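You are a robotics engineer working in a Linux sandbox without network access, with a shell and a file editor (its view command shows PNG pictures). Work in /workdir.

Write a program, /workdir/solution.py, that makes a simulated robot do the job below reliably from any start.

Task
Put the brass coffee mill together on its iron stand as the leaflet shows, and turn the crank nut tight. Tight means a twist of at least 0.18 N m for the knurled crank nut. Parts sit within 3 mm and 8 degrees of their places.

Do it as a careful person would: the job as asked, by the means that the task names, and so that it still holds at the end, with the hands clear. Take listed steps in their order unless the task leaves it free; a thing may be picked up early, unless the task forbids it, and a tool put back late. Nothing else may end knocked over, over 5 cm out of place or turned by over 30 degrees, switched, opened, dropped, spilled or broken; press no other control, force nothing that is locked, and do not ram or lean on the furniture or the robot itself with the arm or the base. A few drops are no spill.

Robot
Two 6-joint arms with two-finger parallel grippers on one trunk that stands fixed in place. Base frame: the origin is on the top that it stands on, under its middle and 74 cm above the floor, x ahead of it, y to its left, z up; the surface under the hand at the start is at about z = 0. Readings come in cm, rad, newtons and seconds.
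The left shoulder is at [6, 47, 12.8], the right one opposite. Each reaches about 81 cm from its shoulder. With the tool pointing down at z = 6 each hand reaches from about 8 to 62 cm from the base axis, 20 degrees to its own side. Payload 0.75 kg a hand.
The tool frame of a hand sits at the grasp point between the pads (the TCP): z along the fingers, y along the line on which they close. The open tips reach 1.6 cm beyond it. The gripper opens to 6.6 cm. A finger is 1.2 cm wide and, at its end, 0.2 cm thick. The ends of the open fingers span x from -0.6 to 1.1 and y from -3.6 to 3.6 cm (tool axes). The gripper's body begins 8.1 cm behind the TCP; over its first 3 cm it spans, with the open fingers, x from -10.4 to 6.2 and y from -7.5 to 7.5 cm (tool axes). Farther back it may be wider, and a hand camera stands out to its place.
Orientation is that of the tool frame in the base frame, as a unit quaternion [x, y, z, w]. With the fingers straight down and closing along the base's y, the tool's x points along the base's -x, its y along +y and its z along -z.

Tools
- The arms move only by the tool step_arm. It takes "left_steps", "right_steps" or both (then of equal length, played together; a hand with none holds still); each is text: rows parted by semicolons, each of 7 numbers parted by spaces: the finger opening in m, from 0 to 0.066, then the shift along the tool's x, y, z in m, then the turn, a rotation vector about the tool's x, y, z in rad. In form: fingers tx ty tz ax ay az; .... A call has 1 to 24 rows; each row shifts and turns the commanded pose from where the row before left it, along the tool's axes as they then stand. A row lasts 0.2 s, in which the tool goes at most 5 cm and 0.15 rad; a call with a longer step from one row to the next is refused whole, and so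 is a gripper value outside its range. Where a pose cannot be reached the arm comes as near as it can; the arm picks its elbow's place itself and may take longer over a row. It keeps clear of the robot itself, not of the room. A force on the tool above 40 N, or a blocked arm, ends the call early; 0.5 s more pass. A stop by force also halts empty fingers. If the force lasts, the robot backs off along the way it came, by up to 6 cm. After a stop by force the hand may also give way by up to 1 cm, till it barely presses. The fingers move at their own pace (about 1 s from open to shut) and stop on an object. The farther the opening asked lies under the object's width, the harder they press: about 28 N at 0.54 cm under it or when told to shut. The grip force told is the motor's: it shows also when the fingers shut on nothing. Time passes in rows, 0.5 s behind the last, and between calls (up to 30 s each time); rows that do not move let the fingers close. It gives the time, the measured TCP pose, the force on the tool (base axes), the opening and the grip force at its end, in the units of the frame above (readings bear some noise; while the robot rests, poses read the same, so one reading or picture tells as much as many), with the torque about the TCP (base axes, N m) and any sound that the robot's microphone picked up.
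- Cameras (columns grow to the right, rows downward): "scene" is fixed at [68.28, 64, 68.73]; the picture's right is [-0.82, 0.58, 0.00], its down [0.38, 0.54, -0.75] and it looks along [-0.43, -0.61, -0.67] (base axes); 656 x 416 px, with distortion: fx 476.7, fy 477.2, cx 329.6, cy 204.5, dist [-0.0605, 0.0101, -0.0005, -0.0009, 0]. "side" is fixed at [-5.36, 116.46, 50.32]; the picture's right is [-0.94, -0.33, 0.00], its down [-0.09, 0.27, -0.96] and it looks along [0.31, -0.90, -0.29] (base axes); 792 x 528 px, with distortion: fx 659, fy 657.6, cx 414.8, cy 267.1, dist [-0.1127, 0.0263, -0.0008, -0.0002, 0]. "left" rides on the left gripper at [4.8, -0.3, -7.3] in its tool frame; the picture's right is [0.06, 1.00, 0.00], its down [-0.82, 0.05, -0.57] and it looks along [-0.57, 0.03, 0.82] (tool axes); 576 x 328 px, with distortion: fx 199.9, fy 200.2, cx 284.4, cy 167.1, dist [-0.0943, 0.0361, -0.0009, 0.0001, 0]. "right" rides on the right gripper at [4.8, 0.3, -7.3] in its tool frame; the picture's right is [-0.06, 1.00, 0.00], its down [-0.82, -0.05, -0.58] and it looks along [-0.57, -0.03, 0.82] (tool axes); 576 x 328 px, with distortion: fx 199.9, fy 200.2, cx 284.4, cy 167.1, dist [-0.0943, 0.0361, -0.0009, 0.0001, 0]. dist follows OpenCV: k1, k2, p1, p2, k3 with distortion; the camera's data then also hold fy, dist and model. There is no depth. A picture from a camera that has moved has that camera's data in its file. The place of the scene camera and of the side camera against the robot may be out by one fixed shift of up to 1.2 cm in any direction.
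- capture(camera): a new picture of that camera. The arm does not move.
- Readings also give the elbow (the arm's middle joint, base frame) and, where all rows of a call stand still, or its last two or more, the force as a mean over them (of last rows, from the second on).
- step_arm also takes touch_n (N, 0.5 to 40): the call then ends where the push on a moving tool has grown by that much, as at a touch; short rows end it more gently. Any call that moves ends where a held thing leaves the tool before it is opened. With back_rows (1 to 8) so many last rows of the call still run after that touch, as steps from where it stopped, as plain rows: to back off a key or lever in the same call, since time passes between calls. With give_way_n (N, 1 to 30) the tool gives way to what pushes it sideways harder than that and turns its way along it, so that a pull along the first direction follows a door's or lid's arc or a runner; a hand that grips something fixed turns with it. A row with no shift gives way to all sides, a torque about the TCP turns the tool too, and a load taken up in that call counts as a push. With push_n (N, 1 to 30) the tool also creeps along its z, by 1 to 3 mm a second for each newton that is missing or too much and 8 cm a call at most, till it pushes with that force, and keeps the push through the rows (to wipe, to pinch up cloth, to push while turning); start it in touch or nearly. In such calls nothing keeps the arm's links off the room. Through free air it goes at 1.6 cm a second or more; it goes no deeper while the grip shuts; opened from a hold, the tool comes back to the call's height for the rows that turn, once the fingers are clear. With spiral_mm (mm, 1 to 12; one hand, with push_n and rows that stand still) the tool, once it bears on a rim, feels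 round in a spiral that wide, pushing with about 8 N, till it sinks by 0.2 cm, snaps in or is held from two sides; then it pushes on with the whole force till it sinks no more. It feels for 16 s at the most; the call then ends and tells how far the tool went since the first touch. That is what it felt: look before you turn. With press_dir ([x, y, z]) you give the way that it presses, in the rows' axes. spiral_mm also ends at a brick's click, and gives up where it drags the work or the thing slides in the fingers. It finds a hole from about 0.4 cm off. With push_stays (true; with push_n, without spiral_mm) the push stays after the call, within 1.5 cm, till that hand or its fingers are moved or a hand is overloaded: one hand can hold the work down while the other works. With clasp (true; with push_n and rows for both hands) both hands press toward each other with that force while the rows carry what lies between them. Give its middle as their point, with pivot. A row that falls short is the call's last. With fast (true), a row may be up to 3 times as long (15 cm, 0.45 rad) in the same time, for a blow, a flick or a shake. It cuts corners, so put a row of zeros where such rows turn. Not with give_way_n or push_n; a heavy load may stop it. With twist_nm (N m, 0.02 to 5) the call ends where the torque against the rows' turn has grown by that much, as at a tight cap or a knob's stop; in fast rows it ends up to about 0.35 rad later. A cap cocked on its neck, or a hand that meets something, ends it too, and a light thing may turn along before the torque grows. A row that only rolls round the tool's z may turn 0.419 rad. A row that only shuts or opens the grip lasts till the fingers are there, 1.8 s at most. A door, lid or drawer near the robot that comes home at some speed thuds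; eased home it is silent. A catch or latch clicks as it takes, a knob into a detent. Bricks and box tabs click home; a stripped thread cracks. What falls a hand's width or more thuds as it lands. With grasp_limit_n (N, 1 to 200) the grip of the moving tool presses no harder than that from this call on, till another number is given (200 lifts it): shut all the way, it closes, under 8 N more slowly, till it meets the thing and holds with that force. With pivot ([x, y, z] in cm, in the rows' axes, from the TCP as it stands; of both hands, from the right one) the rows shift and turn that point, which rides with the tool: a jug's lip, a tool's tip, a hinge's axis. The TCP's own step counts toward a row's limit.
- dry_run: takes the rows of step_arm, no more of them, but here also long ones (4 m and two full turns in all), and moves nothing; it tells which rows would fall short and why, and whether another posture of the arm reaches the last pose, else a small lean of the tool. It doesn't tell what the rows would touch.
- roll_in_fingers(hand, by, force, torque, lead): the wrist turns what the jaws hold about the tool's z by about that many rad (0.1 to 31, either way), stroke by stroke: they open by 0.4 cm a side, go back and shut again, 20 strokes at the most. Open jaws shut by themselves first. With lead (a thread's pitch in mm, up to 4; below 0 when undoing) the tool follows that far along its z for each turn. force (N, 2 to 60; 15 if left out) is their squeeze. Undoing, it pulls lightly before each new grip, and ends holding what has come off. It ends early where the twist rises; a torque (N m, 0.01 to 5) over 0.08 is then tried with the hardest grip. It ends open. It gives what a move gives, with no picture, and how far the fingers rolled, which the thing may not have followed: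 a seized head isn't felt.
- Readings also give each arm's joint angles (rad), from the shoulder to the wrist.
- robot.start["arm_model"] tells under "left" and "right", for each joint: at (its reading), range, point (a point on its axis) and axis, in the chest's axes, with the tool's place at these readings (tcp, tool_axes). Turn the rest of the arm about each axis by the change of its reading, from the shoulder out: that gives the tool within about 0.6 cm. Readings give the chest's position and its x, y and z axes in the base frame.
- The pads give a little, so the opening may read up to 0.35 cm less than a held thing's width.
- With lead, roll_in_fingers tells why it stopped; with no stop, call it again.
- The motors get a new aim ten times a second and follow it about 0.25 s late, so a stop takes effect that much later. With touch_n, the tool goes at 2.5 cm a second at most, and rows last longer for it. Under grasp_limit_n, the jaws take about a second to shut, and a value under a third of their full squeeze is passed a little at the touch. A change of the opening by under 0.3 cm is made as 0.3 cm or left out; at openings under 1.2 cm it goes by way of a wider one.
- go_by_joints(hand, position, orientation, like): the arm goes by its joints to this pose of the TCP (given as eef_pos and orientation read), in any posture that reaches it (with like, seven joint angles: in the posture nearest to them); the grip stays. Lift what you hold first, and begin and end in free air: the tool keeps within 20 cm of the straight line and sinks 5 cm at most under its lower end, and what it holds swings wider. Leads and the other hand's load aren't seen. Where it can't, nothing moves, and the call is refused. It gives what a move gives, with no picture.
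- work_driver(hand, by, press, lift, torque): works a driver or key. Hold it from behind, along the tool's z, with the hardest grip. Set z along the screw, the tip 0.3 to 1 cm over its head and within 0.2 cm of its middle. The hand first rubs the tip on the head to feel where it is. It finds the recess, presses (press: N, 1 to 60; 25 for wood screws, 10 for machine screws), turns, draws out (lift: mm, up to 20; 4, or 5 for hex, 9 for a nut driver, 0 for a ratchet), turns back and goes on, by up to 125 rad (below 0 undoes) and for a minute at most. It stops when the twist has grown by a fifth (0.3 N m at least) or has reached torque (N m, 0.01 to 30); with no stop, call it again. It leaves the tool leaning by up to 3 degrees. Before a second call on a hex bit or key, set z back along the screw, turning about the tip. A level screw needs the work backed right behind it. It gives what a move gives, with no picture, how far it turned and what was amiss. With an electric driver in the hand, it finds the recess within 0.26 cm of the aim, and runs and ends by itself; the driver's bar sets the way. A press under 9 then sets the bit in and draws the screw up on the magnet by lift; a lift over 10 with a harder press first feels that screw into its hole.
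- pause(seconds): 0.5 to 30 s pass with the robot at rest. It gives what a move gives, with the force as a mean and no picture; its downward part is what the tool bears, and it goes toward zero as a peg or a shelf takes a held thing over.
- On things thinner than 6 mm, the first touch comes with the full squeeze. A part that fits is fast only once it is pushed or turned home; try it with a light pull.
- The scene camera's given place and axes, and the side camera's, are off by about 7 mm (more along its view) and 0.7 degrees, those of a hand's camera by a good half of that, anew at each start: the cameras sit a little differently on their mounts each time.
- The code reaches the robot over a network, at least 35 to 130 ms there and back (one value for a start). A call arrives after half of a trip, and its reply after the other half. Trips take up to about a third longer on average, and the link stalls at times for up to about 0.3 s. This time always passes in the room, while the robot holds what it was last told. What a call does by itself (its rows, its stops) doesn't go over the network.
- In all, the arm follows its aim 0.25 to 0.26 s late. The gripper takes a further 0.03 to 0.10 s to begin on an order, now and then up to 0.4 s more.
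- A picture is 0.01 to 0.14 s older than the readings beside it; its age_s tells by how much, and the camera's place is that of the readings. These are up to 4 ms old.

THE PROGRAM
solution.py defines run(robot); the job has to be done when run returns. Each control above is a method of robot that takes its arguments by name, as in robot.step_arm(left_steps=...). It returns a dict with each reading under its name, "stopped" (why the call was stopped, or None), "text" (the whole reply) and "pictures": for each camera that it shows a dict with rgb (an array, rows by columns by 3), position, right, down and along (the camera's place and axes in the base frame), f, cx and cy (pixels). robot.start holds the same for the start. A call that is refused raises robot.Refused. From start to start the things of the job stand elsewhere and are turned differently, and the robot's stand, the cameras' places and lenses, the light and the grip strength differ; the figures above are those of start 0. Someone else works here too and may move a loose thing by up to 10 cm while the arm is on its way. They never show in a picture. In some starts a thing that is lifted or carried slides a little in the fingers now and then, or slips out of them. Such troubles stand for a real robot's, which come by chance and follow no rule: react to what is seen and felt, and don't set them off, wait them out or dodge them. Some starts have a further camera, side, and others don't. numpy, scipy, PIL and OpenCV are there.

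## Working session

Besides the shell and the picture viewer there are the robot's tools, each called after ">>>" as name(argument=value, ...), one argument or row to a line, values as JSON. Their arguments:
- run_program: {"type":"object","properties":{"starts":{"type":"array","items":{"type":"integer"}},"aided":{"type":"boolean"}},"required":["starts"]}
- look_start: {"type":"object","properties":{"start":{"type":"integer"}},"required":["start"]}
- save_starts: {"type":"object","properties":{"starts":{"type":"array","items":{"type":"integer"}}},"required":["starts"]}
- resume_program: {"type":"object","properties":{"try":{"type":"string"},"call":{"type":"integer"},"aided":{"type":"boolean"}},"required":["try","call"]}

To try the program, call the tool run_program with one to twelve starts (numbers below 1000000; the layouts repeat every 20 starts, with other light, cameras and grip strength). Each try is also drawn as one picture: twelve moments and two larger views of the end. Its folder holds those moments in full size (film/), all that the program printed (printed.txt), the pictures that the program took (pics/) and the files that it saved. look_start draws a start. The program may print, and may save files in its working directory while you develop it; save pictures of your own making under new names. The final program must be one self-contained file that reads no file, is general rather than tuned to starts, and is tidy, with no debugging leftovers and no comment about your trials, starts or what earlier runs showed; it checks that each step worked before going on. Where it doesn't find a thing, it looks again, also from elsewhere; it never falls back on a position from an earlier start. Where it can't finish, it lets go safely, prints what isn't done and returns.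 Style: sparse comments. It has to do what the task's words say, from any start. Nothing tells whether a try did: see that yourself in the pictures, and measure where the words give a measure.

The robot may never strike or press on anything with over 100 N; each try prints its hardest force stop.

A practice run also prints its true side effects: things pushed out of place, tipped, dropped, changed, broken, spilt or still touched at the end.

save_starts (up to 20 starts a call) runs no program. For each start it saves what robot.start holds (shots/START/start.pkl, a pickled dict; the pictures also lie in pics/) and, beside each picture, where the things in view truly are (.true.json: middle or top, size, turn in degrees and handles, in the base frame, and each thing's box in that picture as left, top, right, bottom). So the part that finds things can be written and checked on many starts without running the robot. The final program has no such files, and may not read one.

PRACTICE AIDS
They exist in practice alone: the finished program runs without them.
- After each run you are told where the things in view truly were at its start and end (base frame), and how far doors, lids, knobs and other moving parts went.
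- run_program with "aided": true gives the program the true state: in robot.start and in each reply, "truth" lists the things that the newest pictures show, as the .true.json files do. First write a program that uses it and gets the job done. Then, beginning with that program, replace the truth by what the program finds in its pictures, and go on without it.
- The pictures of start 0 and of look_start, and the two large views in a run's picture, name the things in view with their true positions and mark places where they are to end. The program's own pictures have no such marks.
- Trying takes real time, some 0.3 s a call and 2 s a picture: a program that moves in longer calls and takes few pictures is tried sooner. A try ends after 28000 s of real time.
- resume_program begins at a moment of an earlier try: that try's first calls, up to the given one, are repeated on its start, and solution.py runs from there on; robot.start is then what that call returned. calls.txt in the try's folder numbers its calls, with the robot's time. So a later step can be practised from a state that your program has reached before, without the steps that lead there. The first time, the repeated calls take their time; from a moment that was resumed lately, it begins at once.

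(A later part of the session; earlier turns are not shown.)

```bash
cd /workdir; python3 -c "
import json,pickle
for s in range(8,20):
    d=pickle.load(open(f'shots/{s}/start.pkl','rb'))
    print('== start',s, list(d['pictures']), d['left_eef_pos'], d['right_eef_pos'], d['pictures']['scene']['position'], d['pictures']['scene']['f'], d['pictures']['left']['f'])
    T={}
    for c in d['pictures']:
        for t in json.load(open(f'shots/{s}/pics/000_{c}.true.json'))['things']:
            T[t['name']]=t
    for n,t in T.items():
        if 'size' not in t: print('  ',t); continue
        if n in ('olive soap','oblong dish','coffee mill leaflet'): continue
        print('  %-22s'%n,t['centre'],t['yaw'],t['tilt'])
"
```

```text
== start 8 ['scene', 'right', 'left', 'side'] [33.25, 11.82, 25.67] [35.09, -22.65, 22.75] [ -1.91 -70.45 115.49] 530.2 199.9
  iron mill stand        [34.0, -8.0, 3.0] -90.0 0
  brass grounds cup      [33.5, 6.1, 3.6] -76.0 0
  brass burr housing     [26.2, 10.5, 2.5] 93.0 0
  steel burr spindle     [44.0, -21.0, 8.4] -90.0 0
  steel ring burr        [23.1, -12.6, 2.4] -61.0 0
  engraved hopper barrel [45.1, 9.2, 4.7] 85.0 0
  spoked spindle bearing [39.0, 22.9, 2.3] 139.0 32
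  domed mill cover       [29.0, -31.0, 2.1] -90.0 0
  brass mill crank       [46.5, -30.4, 2.9] 20.0 0
  knurled crank nut      [45.4, -11.1, 2.1] -17.0 0
  white prep board       [37.0, -8.0, 1.3] -90.0 0
   {'name': 'checked napkin', 'centre': [62.3, -50.9, 2.9], 'corners': [[61.8, -37.4, 1.7], [58.4, -38.1, 2.0], [60.4, -63.5, 0.1], [63.4, -61.8, 0.1]], 'top_z': 9.9, 'own_corners': [[64.6, -51.9, 0.1], [60.4, -63.5, 0.1], [66.9, -53.1, 0.8], [61.5, -37.6, 0.1]], 'lies_open': 0.17, 'box': [450, 221, 533, 281]}
== start 9 ['scene', 'right', 'left', 'side'] [35.5, 22.1, 22.74] [27.65, -7.98, 27.86] [98.82 10.3  58.55] 530.2 199.9
  iron mill stand        [34.0, -3.0, 3.0] -90.0 0
  brass grounds cup      [26.5, 11.8, 3.6] -73.0 0
  brass burr housing     [29.0, 20.0, 2.5] -90.0 0
  steel burr spindle     [44.0, -16.0, 8.4] -90.0 0
  steel ring burr        [23.1, -2.4, 2.4] 36.0 0
  engraved hopper barrel [41.2, 12.4, 4.7] -172.0 0
  spoked spindle bearing [41.5, 29.9, 1.4] -55.0 0
  domed mill cover       [31.4, -22.2, 2.1] -128.0 0
  brass mill crank       [45.4, -23.3, 2.9] 2.0 0
  knurled crank nut      [42.9, 2.7, 2.1] 156.0 0
  white prep board       [37.0, -3.0, 1.3] -90.0 0
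== start 10 ['scene', 'right', 'left', 'side'] [33.62, 10.89, 22.6] [31.08, -16.81, 26.33] [-12.74 -45.22  85.23] 530.2 199.9
  iron mill stand        [24.0, -8.0, 3.0] -90.0 0
  brass grounds cup      [20.8, 5.3, 3.6] -76.0 0
  brass burr housing     [19.0, 15.0, 2.5] -90.0 0
  steel burr spindle     [34.0, -21.0, 8.4] -90.0 0
  steel ring burr        [11.1, -9.6, 2.1] 102.0 32
  engraved hopper barrel [30.7, 4.6, 4.7] 134.0 0
  spoked spindle bearing [39.7, 18.6, 2.6] -36.0 0
  domed mill cover       [19.0, -31.0, 2.1] -90.0 0
  brass mill crank       [27.1, -21.1, 2.9] -42.0 0
  knurled crank nut      [24.8, -29.3, 2.1] 93.0 0
  white prep board       [27.0, -8.0, 1.3] -90.0 0
== start 11 ['scene', 'right', 'left', 'side'] [26.97, 32.08, 34.07] [39.47, -47.01, 20.19] [-25.68  43.45  90.56] 472.1 199.9
  iron mill stand        [17.3, 2.3, 3.0] 12.0 0
  brass grounds cup      [14.0, 15.0, 3.6] -90.0 0
  brass burr housing     [14.0, 25.0, 2.5] -90.0 0
  steel burr spindle     [29.0, -11.0, 8.4] -90.0 0
  steel ring burr        [5.5, 10.2, 1.9] -29.0 22
  engraved hopper barrel [21.7, 17.0, 4.7] 36.0 0
  spoked spindle bearing [24.2, 33.0, 2.2] -16.0 30
  domed mill cover       [37.8, -24.5, 1.8] -64.0 24
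  brass mill crank       [20.1, -10.0, 2.9] 3.0 0
  knurled crank nut      [31.6, 7.7, 2.1] 16.0 0
   {'name': 'checked napkin', 'centre': [47.3, -40.9, 2.9], 'corners': [[46.8, -27.4, 1.7], [43.4, -28.1, 2.0], [45.4, -53.5, 0.1], [48.4, -51.7, 0.1]], 'top_z': 9.9, 'own_corners': [[49.7, -41.9, 0.1], [45.4, -53.5, 0.1], [51.9, -43.1, 0.8], [46.5, -27.6, 0.1]], 'lies_open': 0.17, 'box': [599, 331, 743, 428]}
== start 12 ['scene', 'right', 'left', 'side'] [31.43, 16.17, 22.65] [31.49, -15.82, 22.62] [-52.76  66.19 137.45] 530.2 199.9
  iron mill stand        [24.0, -3.0, 3.0] -90.0 0
  brass grounds cup      [12.4, 11.3, 3.6] -123.0 0
  brass burr housing     [19.0, 20.0, 2.5] -90.0 0
  steel burr spindle     [34.0, -16.0, 8.4] -90.0 0
  steel ring burr        [13.8, -8.9, 2.4] 26.0 0
  engraved hopper barrel [27.9, 12.3, 4.7] 109.0 0
  spoked spindle bearing [36.1, 19.6, 2.6] 92.0 0
  domed mill cover       [23.4, -14.7, 2.1] 97.0 0
  brass mill crank       [29.4, -25.3, 2.9] 67.0 0
  knurled crank nut      [35.9, -23.2, 2.1] 154.0 0
  white prep board       [27.0, -3.0, 1.3] -90.0 0
   {'name': 'checked napkin', 'centre': [52.3, -45.9, 2.9], 'corners': [[51.8, -32.4, 1.7], [48.4, -33.1, 2.0], [50.4, -58.5, 0.1], [53.4, -56.8, 0.1]], 'top_z': 9.9, 'own_corners': [[54.6, -46.9, 0.1], [50.4, -58.5, 0.1], [56.9, -48.1, 0.8], [51.5, -32.6, 0.1]], 'lies_open': 0.17, 'box': [401, 246, 486, 307]}
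== start 13 ['scene', 'right', 'left', 'side'] [33.86, 9.92, 22.53] [36.12, -20.89, 22.69] [ 87.01 -22.98  67.9 ] 451.5 199.9
  iron mill stand        [34.0, -8.0, 3.0] -90.0 0
  brass grounds cup      [34.1, 5.9, 3.6] -36.0 0
  brass burr housing     [29.0, 15.0, 2.5] -90.0 0
  steel burr spindle     [44.0, -21.0, 8.4] -90.0 0
  steel ring burr        [20.6, -11.8, 1.9] 29.0 23
  engraved hopper barrel [42.8, 6.5, 4.7] 178.0 0
  spoked spindle bearing [47.3, 18.4, 2.6] -123.0 0
  domed mill cover       [31.2, -21.0, 2.1] -16.0 0
  brass mill crank       [42.6, -28.1, 2.9] -55.0 0
  knurled crank nut      [46.1, -0.9, 2.1] 168.0 0
  white prep board       [37.0, -8.0, 1.3] -90.0 0
== start 14 ['scene', 'right', 'left', 'side'] [33.09, 12.22, 22.72] [32.52, -13.75, 22.76] [-27.11  48.64  86.69] 530.2 199.9
  iron mill stand        [19.0, -8.9, 3.0] 170.0 0
  brass grounds cup      [14.1, 12.0, 3.6] -139.0 0
  brass burr housing     [14.0, 20.0, 2.5] -90.0 0
  steel burr spindle     [29.0, -16.0, 8.4] -90.0 0
  steel ring burr        [4.6, -8.9, 1.2] 97.0 0
  engraved hopper barrel [31.8, -6.2, 4.7] -89.0 0
  spoked spindle bearing [25.7, 29.9, 1.4] -122.0 0
  domed mill cover       [35.0, -31.4, 2.1] 122.0 0
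  brass mill crank       [18.9, -22.0, 2.9] -17.0 0
  knurled crank nut      [27.8, 5.6, 2.1] -99.0 0
  white prep board       [22.0, -3.0, 1.3] -90.0 0
   {'name': 'checked napkin', 'centre': [47.3, -45.9, 2.9], 'corners': [[46.8, -32.4, 1.7], [43.4, -33.1, 2.0], [45.4, -58.5, 0.1], [48.4, -56.8, 0.1]], 'top_z': 9.9, 'own_corners': [[49.6, -46.9, 0.1], [45.4, -58.5, 0.1], [51.9, -48.1, 0.8], [46.5, -32.6, 0.1]], 'lies_open': 0.17, 'box': [728, 352, 836, 442]}
== start 15 ['scene', 'right', 'left', 'side'] [31.44, 16.17, 22.79] [32.59, -13.39, 22.73] [76.77 50.64 66.42] 467.3 199.9
  iron mill stand        [34.5, -5.3, 3.0] -165.0 0
  brass grounds cup      [36.4, 29.8, 3.6] 0.0 0
  brass burr housing     [29.0, 25.0, 2.5] -90.0 0
  steel burr spindle     [44.0, -11.0, 8.4] -90.0 0
  steel ring burr        [20.1, -3.2, 1.8] -153.0 19
  engraved hopper barrel [37.1, 21.9, 4.7] -176.0 0
  spoked spindle bearing [46.2, 26.4, 2.6] 45.0 0
  domed mill cover       [33.4, -21.3, 2.1] -55.0 0
  brass mill crank       [50.1, -19.0, 2.9] 94.0 0
  knurled crank nut      [35.5, 12.1, 2.1] -24.0 0
  white prep board       [37.0, 2.0, 1.3] -90.0 0
== start 16 ['scene', 'right', 'left', 'side'] [34.02, 9.24, 22.65] [35.34, -22.28, 22.83] [-19.39  50.28  71.41] 530.2 199.9
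  iron mill stand        [21.3, -6.2, 3.0] -10.0 0
  brass grounds cup      [15.4, 6.5, 3.6] -40.0 0
  brass burr housing     [20.9, 18.9, 2.5] 5.0 0
  steel burr spindle     [34.0, -21.0, 8.4] -90.0 0
  steel ring burr        [19.0, -21.0, 2.4] -90.0 0
  engraved hopper barrel [34.2, -4.2, 4.7] -69.0 0
  spoked spindle bearing [32.3, 21.3, 2.6] -78.0 0
  domed mill cover       [43.1, -33.4, 1.7] 76.0 22
  brass mill crank       [24.6, -23.0, 2.9] -96.0 0
  knurled crank nut      [30.7, 7.7, 2.1] 88.0 0
  white prep board       [27.0, -8.0, 1.3] -90.0 0
   {'name': 'checked napkin', 'centre': [52.3, -50.9, 2.9], 'corners': [[51.8, -37.4, 1.7], [48.4, -38.1, 2.0], [50.4, -63.5, 0.1], [53.4, -61.7, 0.1]], 'top_z': 9.9, 'own_corners': [[54.7, -51.9, 0.1], [50.4, -63.5, 0.1], [56.9, -53.1, 0.8], [51.5, -37.6, 0.1]], 'lies_open': 0.17, 'box': [705, 306, 839, 442]}
== start 17 ['scene', 'right', 'left', 'side'] [36.38, 25.38, 22.77] [34.9, -4.08, 22.47] [ 88.18 -44.5   99.47] 530.2 199.9
  iron mill stand        [29.0, 2.0, 3.0] -90.0 0
  brass grounds cup      [32.5, 31.2, 3.6] -180.0 0
  brass burr housing     [24.0, 25.0, 2.5] -90.0 0
  steel burr spindle     [39.0, -11.0, 8.4] -90.0 0
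  steel ring burr        [18.0, -2.2, 2.4] -150.0 0
  engraved hopper barrel [40.2, 11.1, 4.7] -54.0 0
  spoked spindle bearing [44.6, 28.1, 2.6] 111.0 0
  domed mill cover       [26.7, -21.1, 2.1] 139.0 0
  brass mill crank       [43.0, 1.4, 2.9] 61.0 0
  knurled crank nut      [45.6, -10.2, 2.1] -177.0 0
  white prep board       [32.0, 2.0, 1.3] -90.0 0
== start 18 ['scene', 'right', 'left', 'side'] [32.37, 14.15, 22.65] [27.7, -7.62, 25.56] [104.24 -13.1   99.2 ] 530.2 199.9
  iron mill stand        [29.0, -3.0, 3.0] -90.0 0
  brass grounds cup      [15.7, 7.9, 3.2] -59.0 27
  brass burr housing     [24.0, 20.0, 2.5] -90.0 0
  steel burr spindle     [39.0, -16.0, 8.4] -90.0 0
  steel ring burr        [17.2, -8.1, 2.4] 26.0 0
  engraved hopper barrel [33.8, 11.1, 4.7] 169.0 0
  spoked spindle bearing [40.9, 25.2, 2.6] 78.0 0
  domed mill cover       [28.8, -25.1, 2.1] 78.0 0
  brass mill crank       [38.3, -23.5, 2.9] 137.0 0
  knurled crank nut      [41.2, -0.9, 2.1] 115.0 0
  white prep board       [32.0, -3.0, 1.3] -90.0 0
== start 19 ['scene', 'right', 'left', 'side'] [34.42, 33.67, 22.94] [28.73, 0.27, 21.98] [86.15 12.92 82.57] 510.6 199.9
  iron mill stand        [28.2, 5.0, 3.0] 169.0 0
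  brass grounds cup      [15.4, 23.4, 3.1] 31.0 22
  brass burr housing     [26.0, 39.0, 1.9] 91.0 18
  steel burr spindle     [39.0, -6.0, 8.4] -90.0 0
  steel ring burr        [15.8, 4.5, 2.0] -47.0 26
  engraved hopper barrel [41.0, 4.4, 4.7] 98.0 0
  spoked spindle bearing [41.9, 39.3, 1.7] 87.0 8
  domed mill cover       [48.1, -20.3, 1.7] 156.0 20
  brass mill crank       [32.4, -10.1, 2.9] -177.0 0
  knurled crank nut      [43.0, 18.7, 2.1] 143.0 0
  white prep board       [32.0, 7.0, 1.3] -90.0 0
```

```bash
cd /workdir; python3 -c "
import cv2,numpy as np
ims=[cv2.imread(f'shots/{s}/pics/000_scene.png') for s in range(20)]
for k in range(0,20,6):
    g=ims[k:k+6]
    while len(g)<6: g.append(np.zeros_like(ims[0]))
    cv2.imwrite(f'pics/scenes{k}.png',np.vstack([np.hstack(g[i:i+2]) for i in (0,2,4)]))
"
```

```text
(no output)
```

View /workdir/pics/scenes0.png

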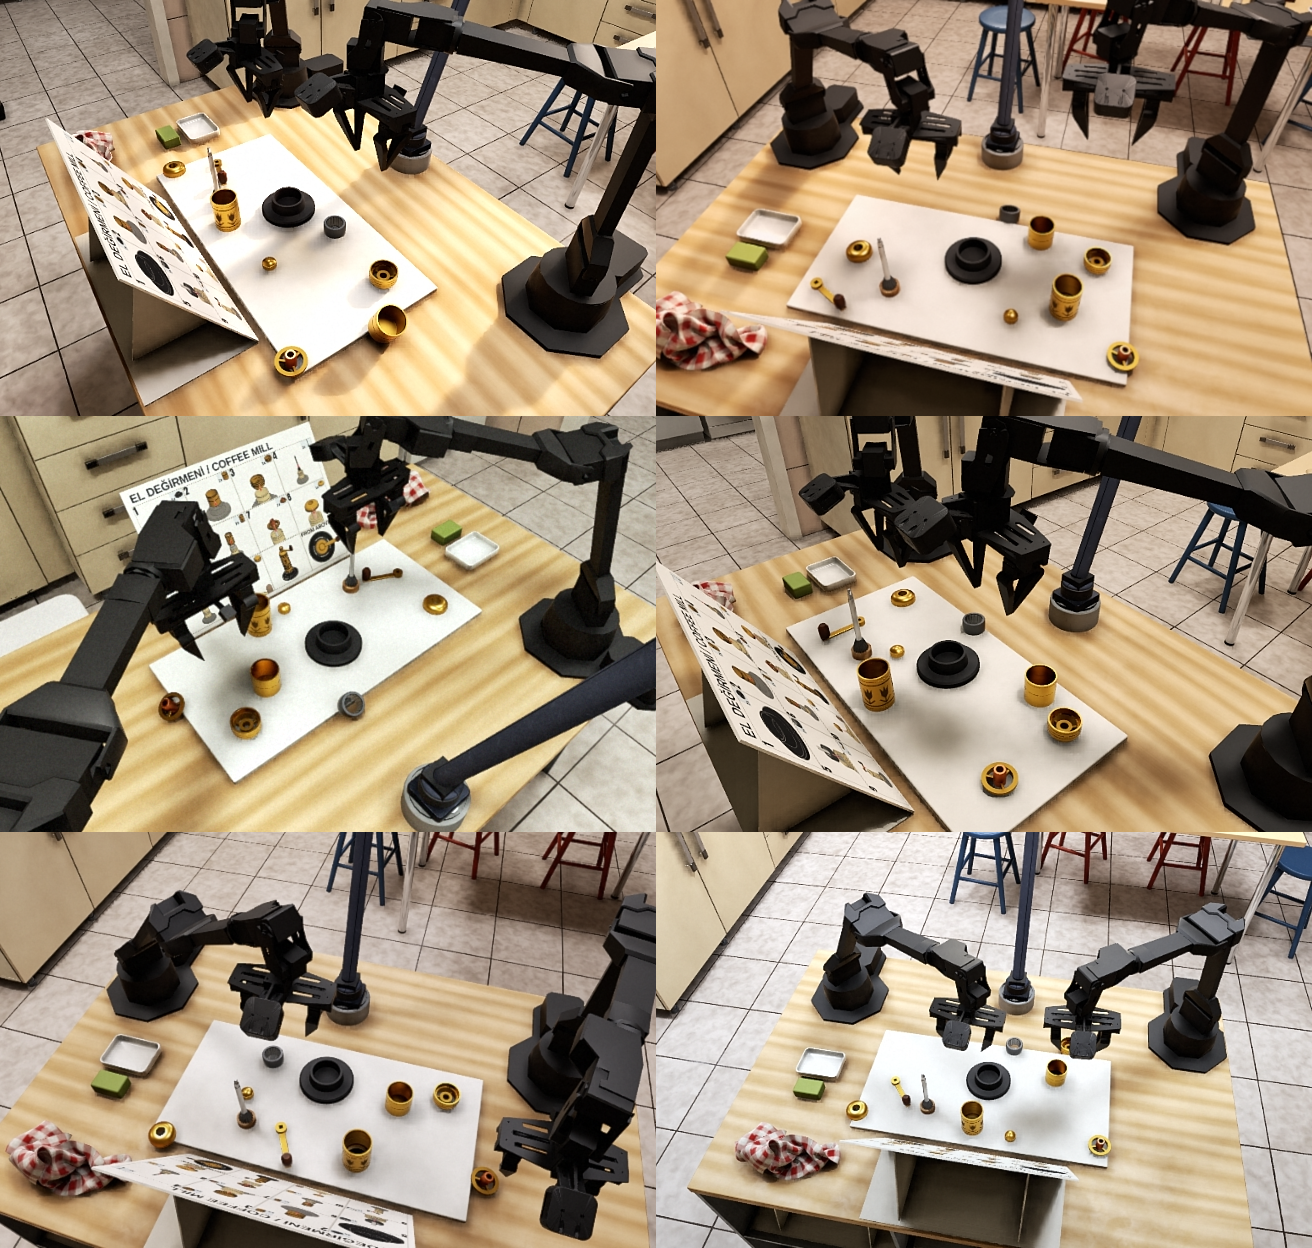

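```bash
cd /workdir; python3 -c "
import cv2,numpy as np
ims=[cv2.imread(f'shots/{s}/pics/000_scene.png') for s in range(20)]
print([i.shape for i in ims])
ims=[cv2.imread(f'shots/{s}/pics/000_side.png') for s in range(20)]
print([i.shape for i in ims])
ims=[cv2.imread(f'shots/{s}/pics/000_left.png') for s in range(20)]
print([i.shape for i in ims])
"; ls pics
```

```text
[(416, 656, 3), (416, 656, 3), (416, 656, 3), (416, 656, 3), (416, 656, 3), (416, 656, 3), (416, 656, 3), (416, 656, 3), (416, 656, 3), (416, 656, 3), (416, 656, 3), (416, 656, 3), (416, 656, 3), (416, 656, 3), (416, 656, 3), (416, 656, 3), (416, 656, 3), (416, 656, 3), (416, 656, 3), (416, 656, 3)]
[(528, 792, 3), (528, 792, 3), (528, 792, 3), (528, 792, 3), (528, 792, 3), (528, 792, 3), (528, 792, 3), (528, 792, 3), (528, 792, 3), (528, 792, 3), (528, 792, 3), (528, 792, 3), (528, 792, 3), (528, 792, 3), (528, 792, 3), (528, 792, 3), (528, 792, 3), (528, 792, 3), (528, 792, 3), (528, 792, 3)]
[(328, 576, 3), (328, 576, 3), (328, 576, 3), (328, 576, 3), (328, 576, 3), (328, 576, 3), (328, 576, 3), (328, 576, 3), (328, 576, 3), (328, 576, 3), (328, 576, 3), (328, 576, 3), (328, 576, 3), (328, 576, 3), (328, 576, 3), (328, 576, 3), (328, 576, 3), (328, 576, 3), (328, 576, 3), (328, 576, 3)]
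scenes0.png
scenes12.png
scenes18.png
scenes6.png
```

>>> look_start(
  start=10,
)

```text
t: 0.0
left_eef_pos: [33.62, 10.89, 22.6]
left_orientation: [0.002, 1.0, 0.009, -0.007]
left_contact_force: [0.4, 0.4, -0.5]
left_wrist_torque: [0.0, -0.04, -0.04]
left_width: 6.6
left_grip_force: 0.0
left_joint angles: [0.918, 0.36, 0.0, 1.084, 0.002, 1.721, 0.913]
left_elbow: [15.8, 34.21, 38.78]
right_eef_pos: [31.08, -16.81, 26.33]
right_orientation: [-0.003, 1.0, -0.007, -0.007]
right_contact_force: [0.6, 0.1, -0.3]
right_wrist_torque: [0.01, -0.03, -0.02]
right_width: 6.6
right_grip_force: 0.0
right_joint angles: [0.878, 0.138, 0.0, 1.279, 0.002, 1.745, 0.871]
right_elbow: [12.4, -39.3, 41.69]
chest position: [0.0, -0.01, 12.8]
chest axes: [[1.0, -0.0002, 0.0], [0.0002, 1.0, 0.0], [0.0, 0.0, 1.0]]
pictures: runs/002_start10/pics/000_scene.png, runs/002_start10/pics/000_right.png, runs/002_start10/pics/000_left.png, runs/002_start10/pics/000_side.png
```

```bash
cd /workdir; python3 -c "
import cv2,numpy as np
for k in (6,12):
    g=[cv2.imread(f'shots/{s}/pics/000_scene.png') for s in range(k,k+8)]
    cv2.imwrite(f'pics/scenes{k}.png',np.vstack([np.hstack(g[i:i+2]) for i in (0,2,4,6)]))
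"
```

```text
(no output)
```

View /workdir/runs/002_start10/pics/000_scene.png

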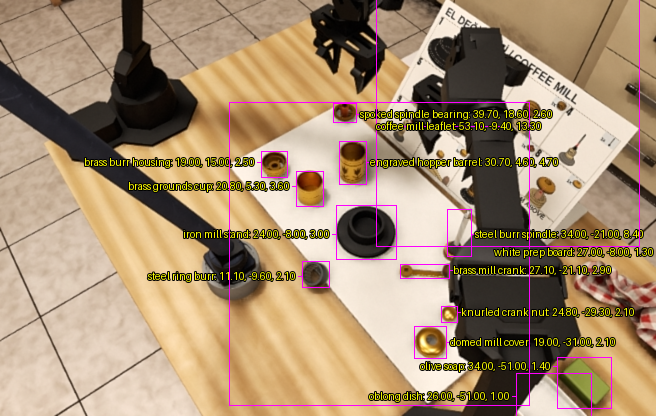

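View /workdir/pics/scenes12.png

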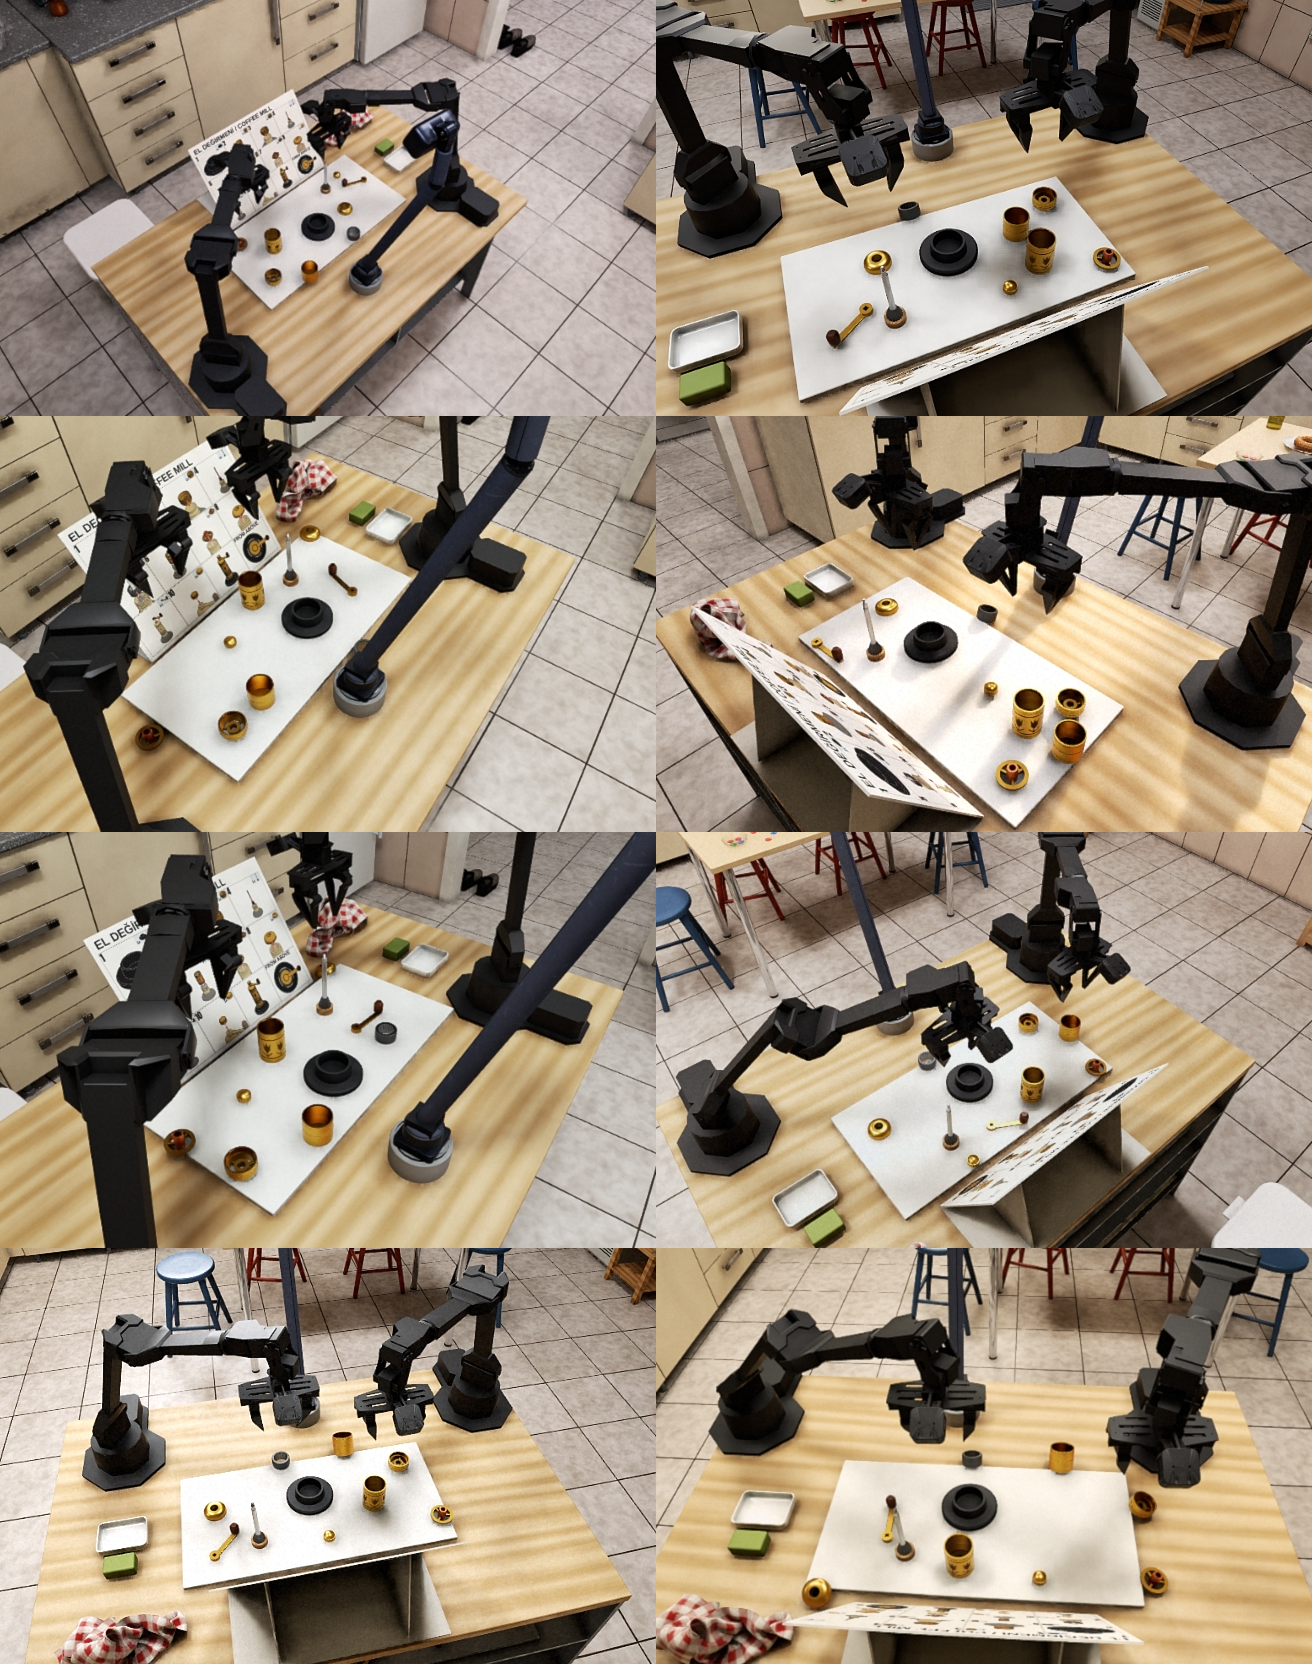

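```bash
mkdir -p /workdir/dev && cd /workdir && cat > dev/lib0.py <<'EOF'
import numpy as np, cv2, pickle
from scipy.spatial.transform import Rotation as Rot

DOWN = np.diag([-1.0, 1.0, -1.0])
def Rz(a): return Rot.from_rotvec([0, 0, a]).as_matrix()
def Ry(a): return Rot.from_rotvec([0, a, 0]).as_matrix()
def Rx(a): return Rot.from_rotvec([a, 0, 0]).as_matrix()

class Arm:
    def __init__(s, robot, side):
        s.robot, s.side = robot, side
        s.take(robot.start)
        s.cp, s.cR = s.p.copy(), s.R.copy()
        s.open = 0.066
    def take(s, r):
        s.r = r
        s.p = np.array(r[s.side + '_eef_pos'], float)
        s.R = Rot.from_quat(r[s.side + '_orientation']).as_matrix()
    def rows(s, p, R, step=4.0, turn=0.13, n=None):
        rv = Rot.from_matrix(s.cR.T @ R).as_rotvec()
        n = n or max(1, int(np.ceil(max(np.linalg.norm(p - s.cp) / step, np.linalg.norm(rv) / turn))))
        out = []
        for i in range(n):
            Ri = s.cR @ Rot.from_rotvec(rv * i / n).as_matrix()
            out.append([s.open, *(Ri.T @ (p - s.cp) / n / 100), *(rv / n)])
        return out
    def send(s, rows, **kw):
        for k in range(0, len(rows), 24):
            txt = '; '.join(' '.join('%.5f' % v for v in r) for r in rows[k:k + 24])
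            r = s.robot.step_arm(**{s.side + '_steps': txt}, **kw)
            s.take(r)
        return r
    def go(s, p, R=None, step=4.0, **kw):
        p = np.array(p, float); R = s.cR if R is None else R
        r = s.send(s.rows(p, R, step), **kw)
        s.cp, s.cR = p, R
        print(s.side, 'cmd', p.round(2), 'got', s.p, 'rot err', np.degrees(Rot.from_matrix(s.R @ R.T).as_rotvec()).round(2), r['stopped'], r[s.side+'_contact_force'], list(r['pictures']))
        return r
EOF
cat dev/lib0.py > solution.py; cat >> solution.py <<'EOF'

def run(robot):
    print([m for m in dir(robot) if not m.startswith('_')])
    L, R = Arm(robot, 'left'), Arm(robot, 'right')
    R.go([30, -30, 26], DOWN)
    print(R.r['text'])
    for z, x in ((26, 47), (16, 43)):
        for y in (16, 7, -3, -12):
            L.go([x, y, z], Ry(-0.35) @ DOWN)
            r = robot.capture(camera='left')
    print(r['text'])
    print(r.keys())
EOF
```

```text
(no output)
```

>>> run_program(
  starts=[1],
  aided=true,
)

```text
start 1: the program ran to its end; ended at 13 s after 17 calls; force stops 0; side effects: none; picture: runs/003_start1/film.png
truly, at the start (base frame, cm): iron mill stand middle [34.0, 2.0, 3.0], turned -90.0 degrees; brass grounds cup middle [25.5, 13.5, 3.6], turned 100.0 degrees; brass burr housing middle [29.0, 25.0, 2.5], turned -90.0 degrees; steel burr spindle middle [44.0, -11.0, 8.4], turned -90.0 degrees; steel ring burr middle [20.2, 6.1, 1.8], turned -132.0 degrees; engraved hopper barrel middle [40.3, 20.2, 4.7], turned 79.0 degrees; spoked spindle bearing middle [47.5, 30.9, 2.6], turned -106.0 degrees; domed mill cover middle [37.4, -20.1, 2.1], turned 120.0 degrees; brass mill crank middle [48.2, -21.2, 2.9], turned 63.0 degrees; knurled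 crank nut middle [44.6, 11.6, 2.1], turned 179.0 degrees; white prep board middle [37.0, 2.0, 1.3], turned -90.0 degrees; coffee mill leaflet middle [62.8, 2.0, 13.3], turned -90.0 degrees; oblong dish middle [36.0, -41.0, 1.0], turned -90.0 degrees; olive soap middle [44.0, -41.0, 1.4], turned -90.0 degrees
truly, at the end (base frame, cm): iron mill stand middle [34.0, 2.0, 3.0], turned -90.0 degrees; brass grounds cup middle [25.5, 13.5, 3.6], turned 100.0 degrees; brass burr housing middle [29.0, 25.0, 2.5], turned -90.0 degrees; steel burr spindle middle [44.0, -11.0, 8.4], turned -90.0 degrees; steel ring burr middle [20.2, 6.1, 1.8], turned -132.0 degrees; engraved hopper barrel middle [40.3, 20.2, 4.7], turned 79.0 degrees; spoked spindle bearing middle [47.5, 30.9, 2.6], turned -106.0 degrees; domed mill cover middle [37.4, -20.1, 2.1], turned 120.0 degrees; brass mill crank middle [48.2, -21.2, 2.9], turned 63.0 degrees; knurled crank nut middle [44.6, 11.6, 2.1], turned 179.0 degrees; white prep board middle [37.0, 2.0, 1.3], turned -90.0 degrees; coffee mill leaflet middle [62.8, 2.0, 13.3], turned -90.0 degrees; oblong dish middle [36.0, -41.0, 1.0], turned -90.0 degrees; olive soap middle [44.0, -41.0, 1.4], turned -90.0 degrees; checked napkin middle [62.3, -40.9, 2.9], its own corners [[64.6, -41.9, 0.1], [60.4, -53.5, 0.1], [66.9, -43.1, 0.8], [61.5, -27.6, 0.1]], 17% lying open
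['Refused', 'start']
right cmd [ 30. -30.  26.] got [ 30.09 -29.75  25.64] rot err [ 0.57 -0.11  0.11] None [3.5, 3.2, 2.6] []
t: 1.8
left_eef_pos: [27.85, 21.94, 31.14]
left_orientation: [0.002, 1.0, 0.007, -0.007]
left_contact_force: [-0.2, -1.1, 0.6]
left_wrist_torque: [0.06, 0.03, 0.02]
left_width: 6.59
left_grip_force: 0.0
left_joint angles: [0.853, -0.04, 0.0, 1.337, 0.002, 1.864, 0.848]
left_elbow: [9.09, 43.4, 43.01]
right_eef_pos: [30.09, -29.75, 25.64]
right_orientation: [-0.001, 1.0, 0.005, 0.001]
right_contact_force: [3.5, 3.2, 2.6]
right_wrist_torque: [0.02, -0.09, -0.08]
right_width: 6.59
right_grip_force: 0.1
right_joint angles: [0.618, -0.209, 0.0, 1.705, 0.007, 1.641, 0.614]
right_elbow: [5.72, -47.2, 43.4]
right joints allow a turn about the tool's z of: [2.443, -3.665]
chest position: [0.01, 0.0, 12.79]
chest axes: [[1.0, 0.0, 0.0], [0.0, 1.0, 0.0], [0.0, 0.0, 1.0]]
left cmd [47. 16. 26.] got [46.55 15.86 26.09] rot err [ 0.13  0.94 -0.09] None [-8.1, 7.1, -4.5] []
left cmd [47.  7. 26.] got [46.94  8.7  25.85] rot err [ 0.25  0.47 -0.07] None [-3.5, 4.8, -3.6] []
left cmd [47. -3. 26.] got [47.02  8.66 25.93] rot err [0.11 0.24 0.02] None [-2.6, 3.6, -0.6] []
left cmd [ 47. -12.  26.] got [47.1   8.35 25.71] rot err [ 0.02  0.02 -0.11] None [1.7, 0.1, -0.3] []
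left cmd [43. 16. 16.] got [42.66 36.32 15.37] rot err [-0.49  0.6   0.15] None [6.1, -4.0, 1.5] []
left cmd [43.  7. 16.] got [42.41 27.77 15.16] rot err [-0.32  0.47 -0.17] None [-5.7, 4.0, -1.9] []
left cmd [43. -3. 16.] got [42.64 17.67 15.38] rot err [-0.05  0.36 -0.36] None [-4.0, 5.0, -1.3] []
left cmd [ 43. -12.  16.] got [42.79  8.7  15.39] rot err [ 0.17  0.36 -0.32] None [-5.7, 9.0, -2.1] []
taken
dict_keys(['stopped', 'text', 'taken', 'truth', 'pictures'])
```

```bash
cd /workdir/runs/003_start1; ls . pics film; cat calls.txt | cut -c1-400
```

```text
.:
calls.txt
film
film.png
pics
printed.txt
solution.py

film:
00_0s.png
01_0s.png
02_6s.png
03_6s.png
04_6s.png
05_6s.png
06_12s.png
07_12s.png
08_12s.png
09_12s.png
10_13s.png
11_13s.png

pics:
000_left.json
000_left.png
000_right.json
000_right.png
000_scene.json
000_scene.png
000_side.json
000_side.png
003_left.json
003_left.png
005_left.json
005_left.png
008_left.json
008_left.png
010_left.json
010_left.png
012_left.json
012_left.png
014_left.json
014_left.png
017_left.json
017_left.png
019_left.json
019_left.png
1 1.8 s step_arm
2 3.6 s step_arm
3 3.7 s capture
4 4.9 s step_arm
5 5.0 s capture
6 5.9 s step_arm
7 6.0 s capture
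8 6.8 s step_arm
9 6.9 s capture
10 9.3 s step_arm
11 9.4 s capture
12 10.6 s step_arm
13 10.7 s capture
14 11.9 s step_arm
15 12.0 s capture
16 13.2 s step_arm
17 13.3 s capture
```

View /workdir/runs/003_start1/film.png

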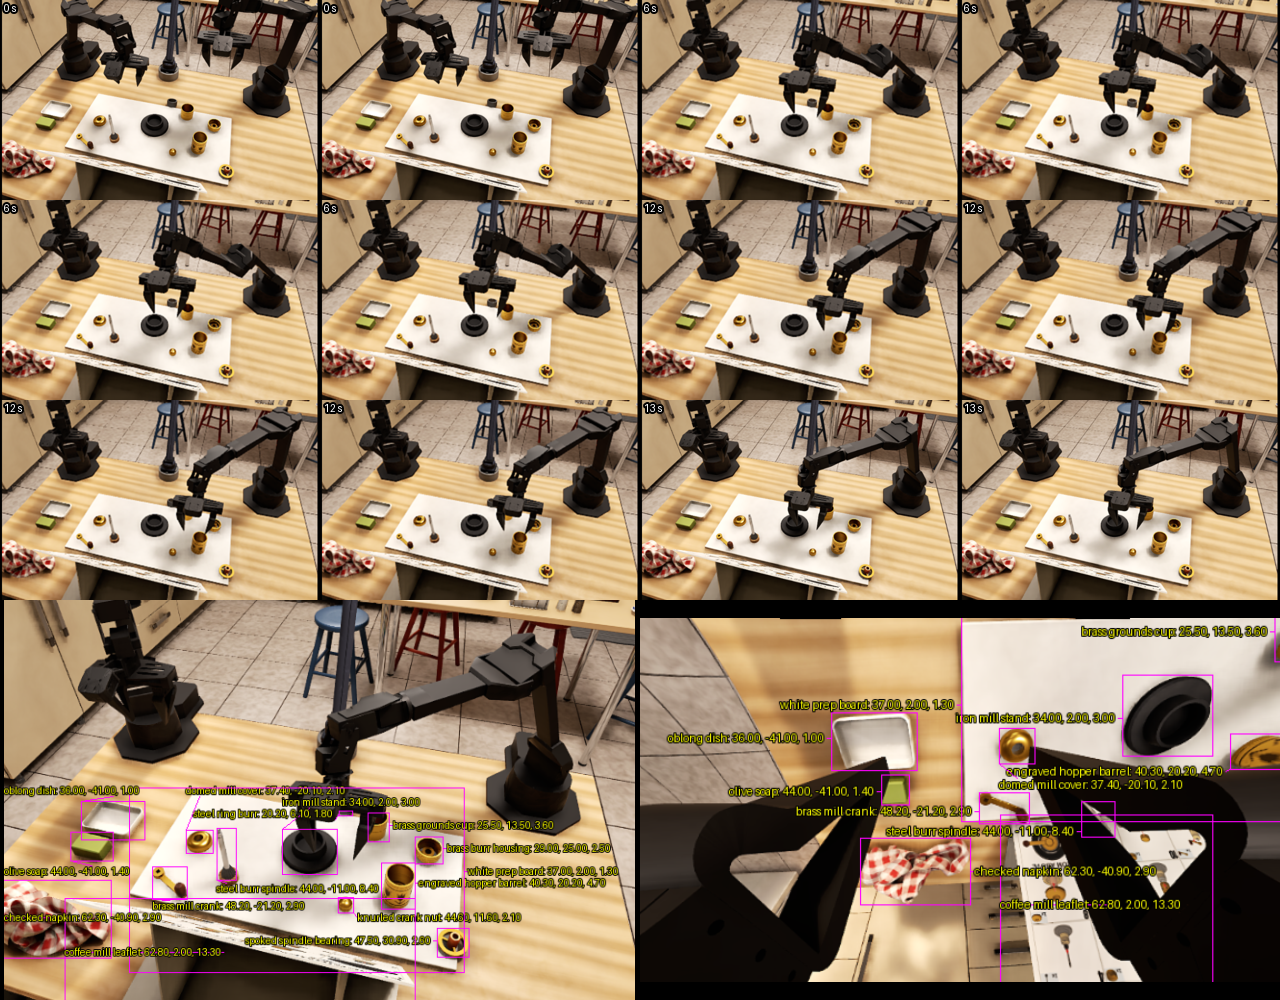

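```bash
cd /workdir; python3 -c "
import cv2,numpy as np
g=[cv2.rotate(cv2.imread(f'runs/003_start1/pics/{k}_left.png'),cv2.ROTATE_180) for k in ('003','009' and '008','017','019')]
g=[cv2.resize(x,None,fx=1.6,fy=1.6,interpolation=cv2.INTER_CUBIC) for x in g]
cv2.imwrite('pics/a.png',np.vstack([np.hstack(g[i:i+2]) for i in (0,2)]))
"
```

```text
(no output)
```

View /workdir/pics/a.png

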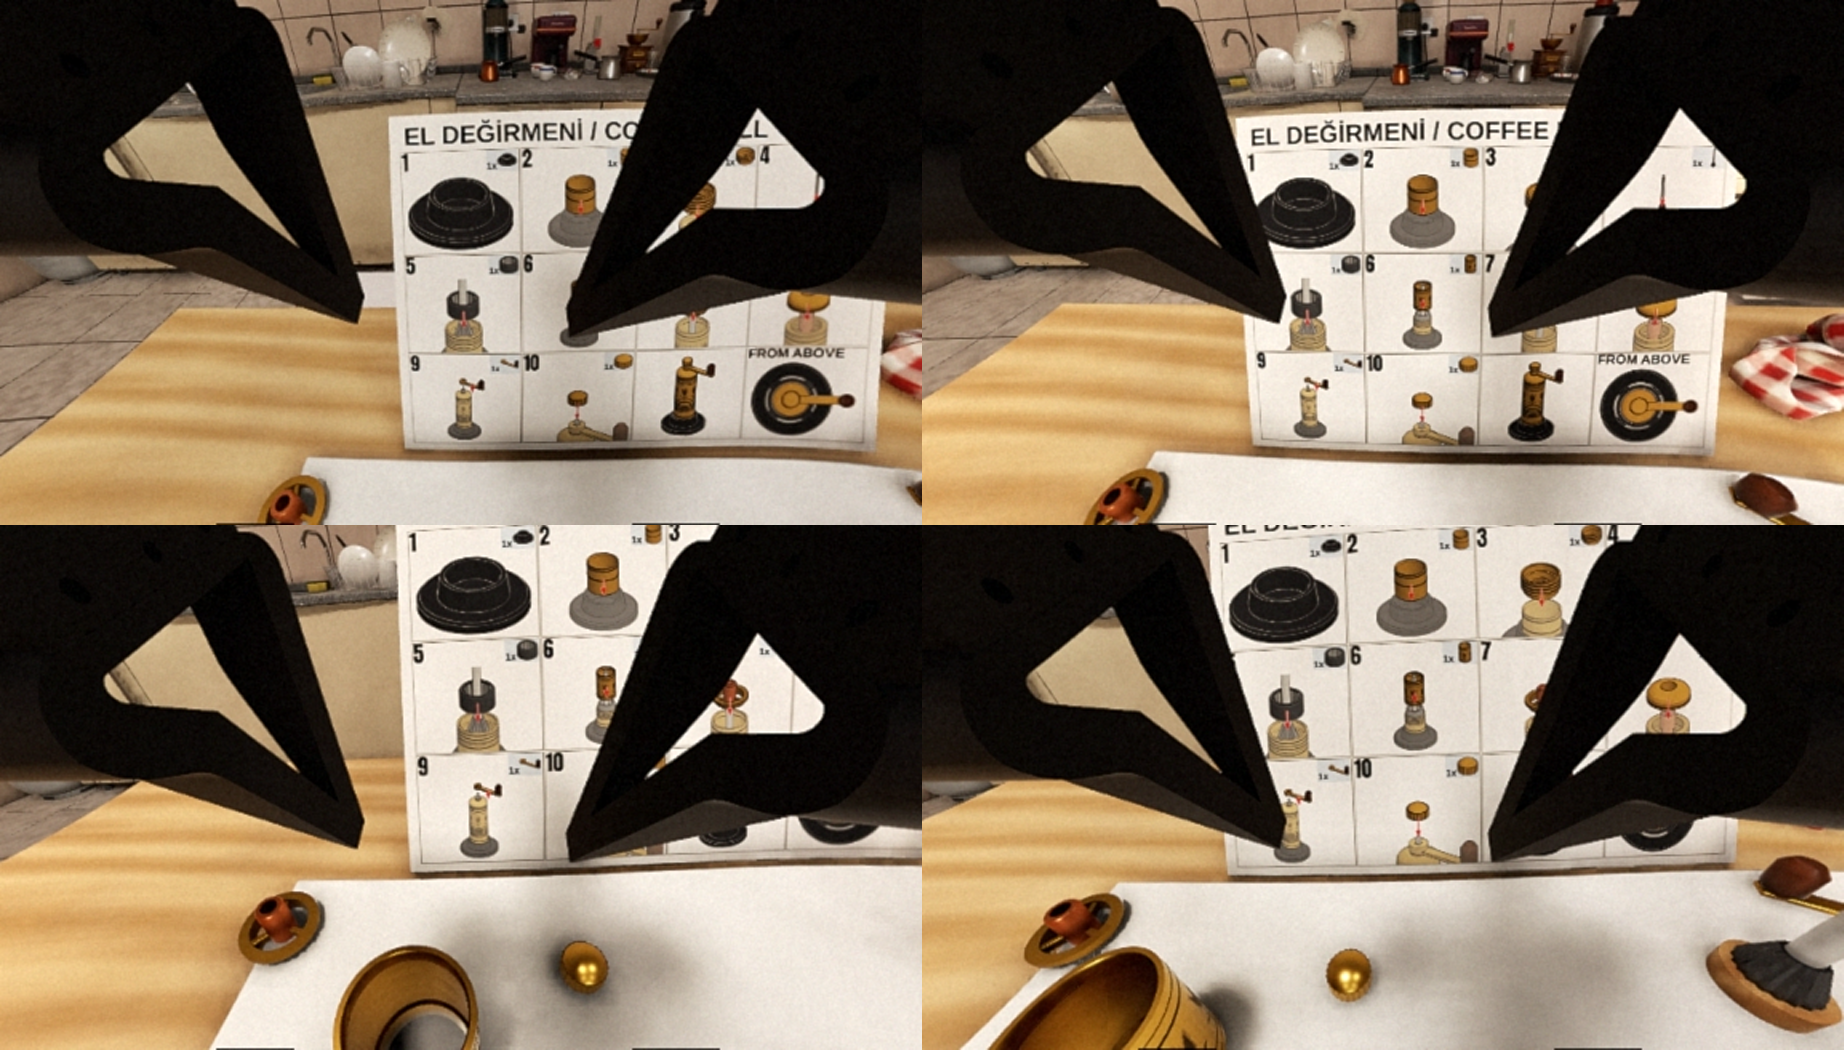

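```bash
cd /workdir; cat dev/lib0.py > solution.py; cat >> solution.py <<'EOF'

def run(robot):
    L, R = Arm(robot, 'left'), Arm(robot, 'right')
    Rp = Ry(-np.radians(28)) @ DOWN
    def at(y, s, d):
        P = np.array([38.15 + .45 * s, y, .89 * s])
        return P + d * np.array([-.89, 0, .45]) + Rp @ np.array([-4.8, 0, 7.3])
    for y in (17.5, 7.2):
        L.go([30, y, 24], Rp)
        for s in (22, 13.5, 5.5):
            L.go(at(y, s, 13.5), Rp)
            robot.capture(camera='left')
        L.go(at(y, 22, 14), Rp)
    L.go([30, 30, 26], DOWN)
    R.go([32, -30, 28], Rp)
    for y, ss in ((-13.5, (22,)), (-3, (22, 13.5))):
        R.go([32, y, 28], Rp)
        for s in ss:
            R.go(at(y, s, 13.5), Rp)
            robot.capture(camera='right')
        R.go(at(y, 22, 14), Rp)
    R.go([37, -12, 18], Ry(-0.1) @ DOWN)
    robot.capture(camera='right')
EOF
```

```text
(no output)
```

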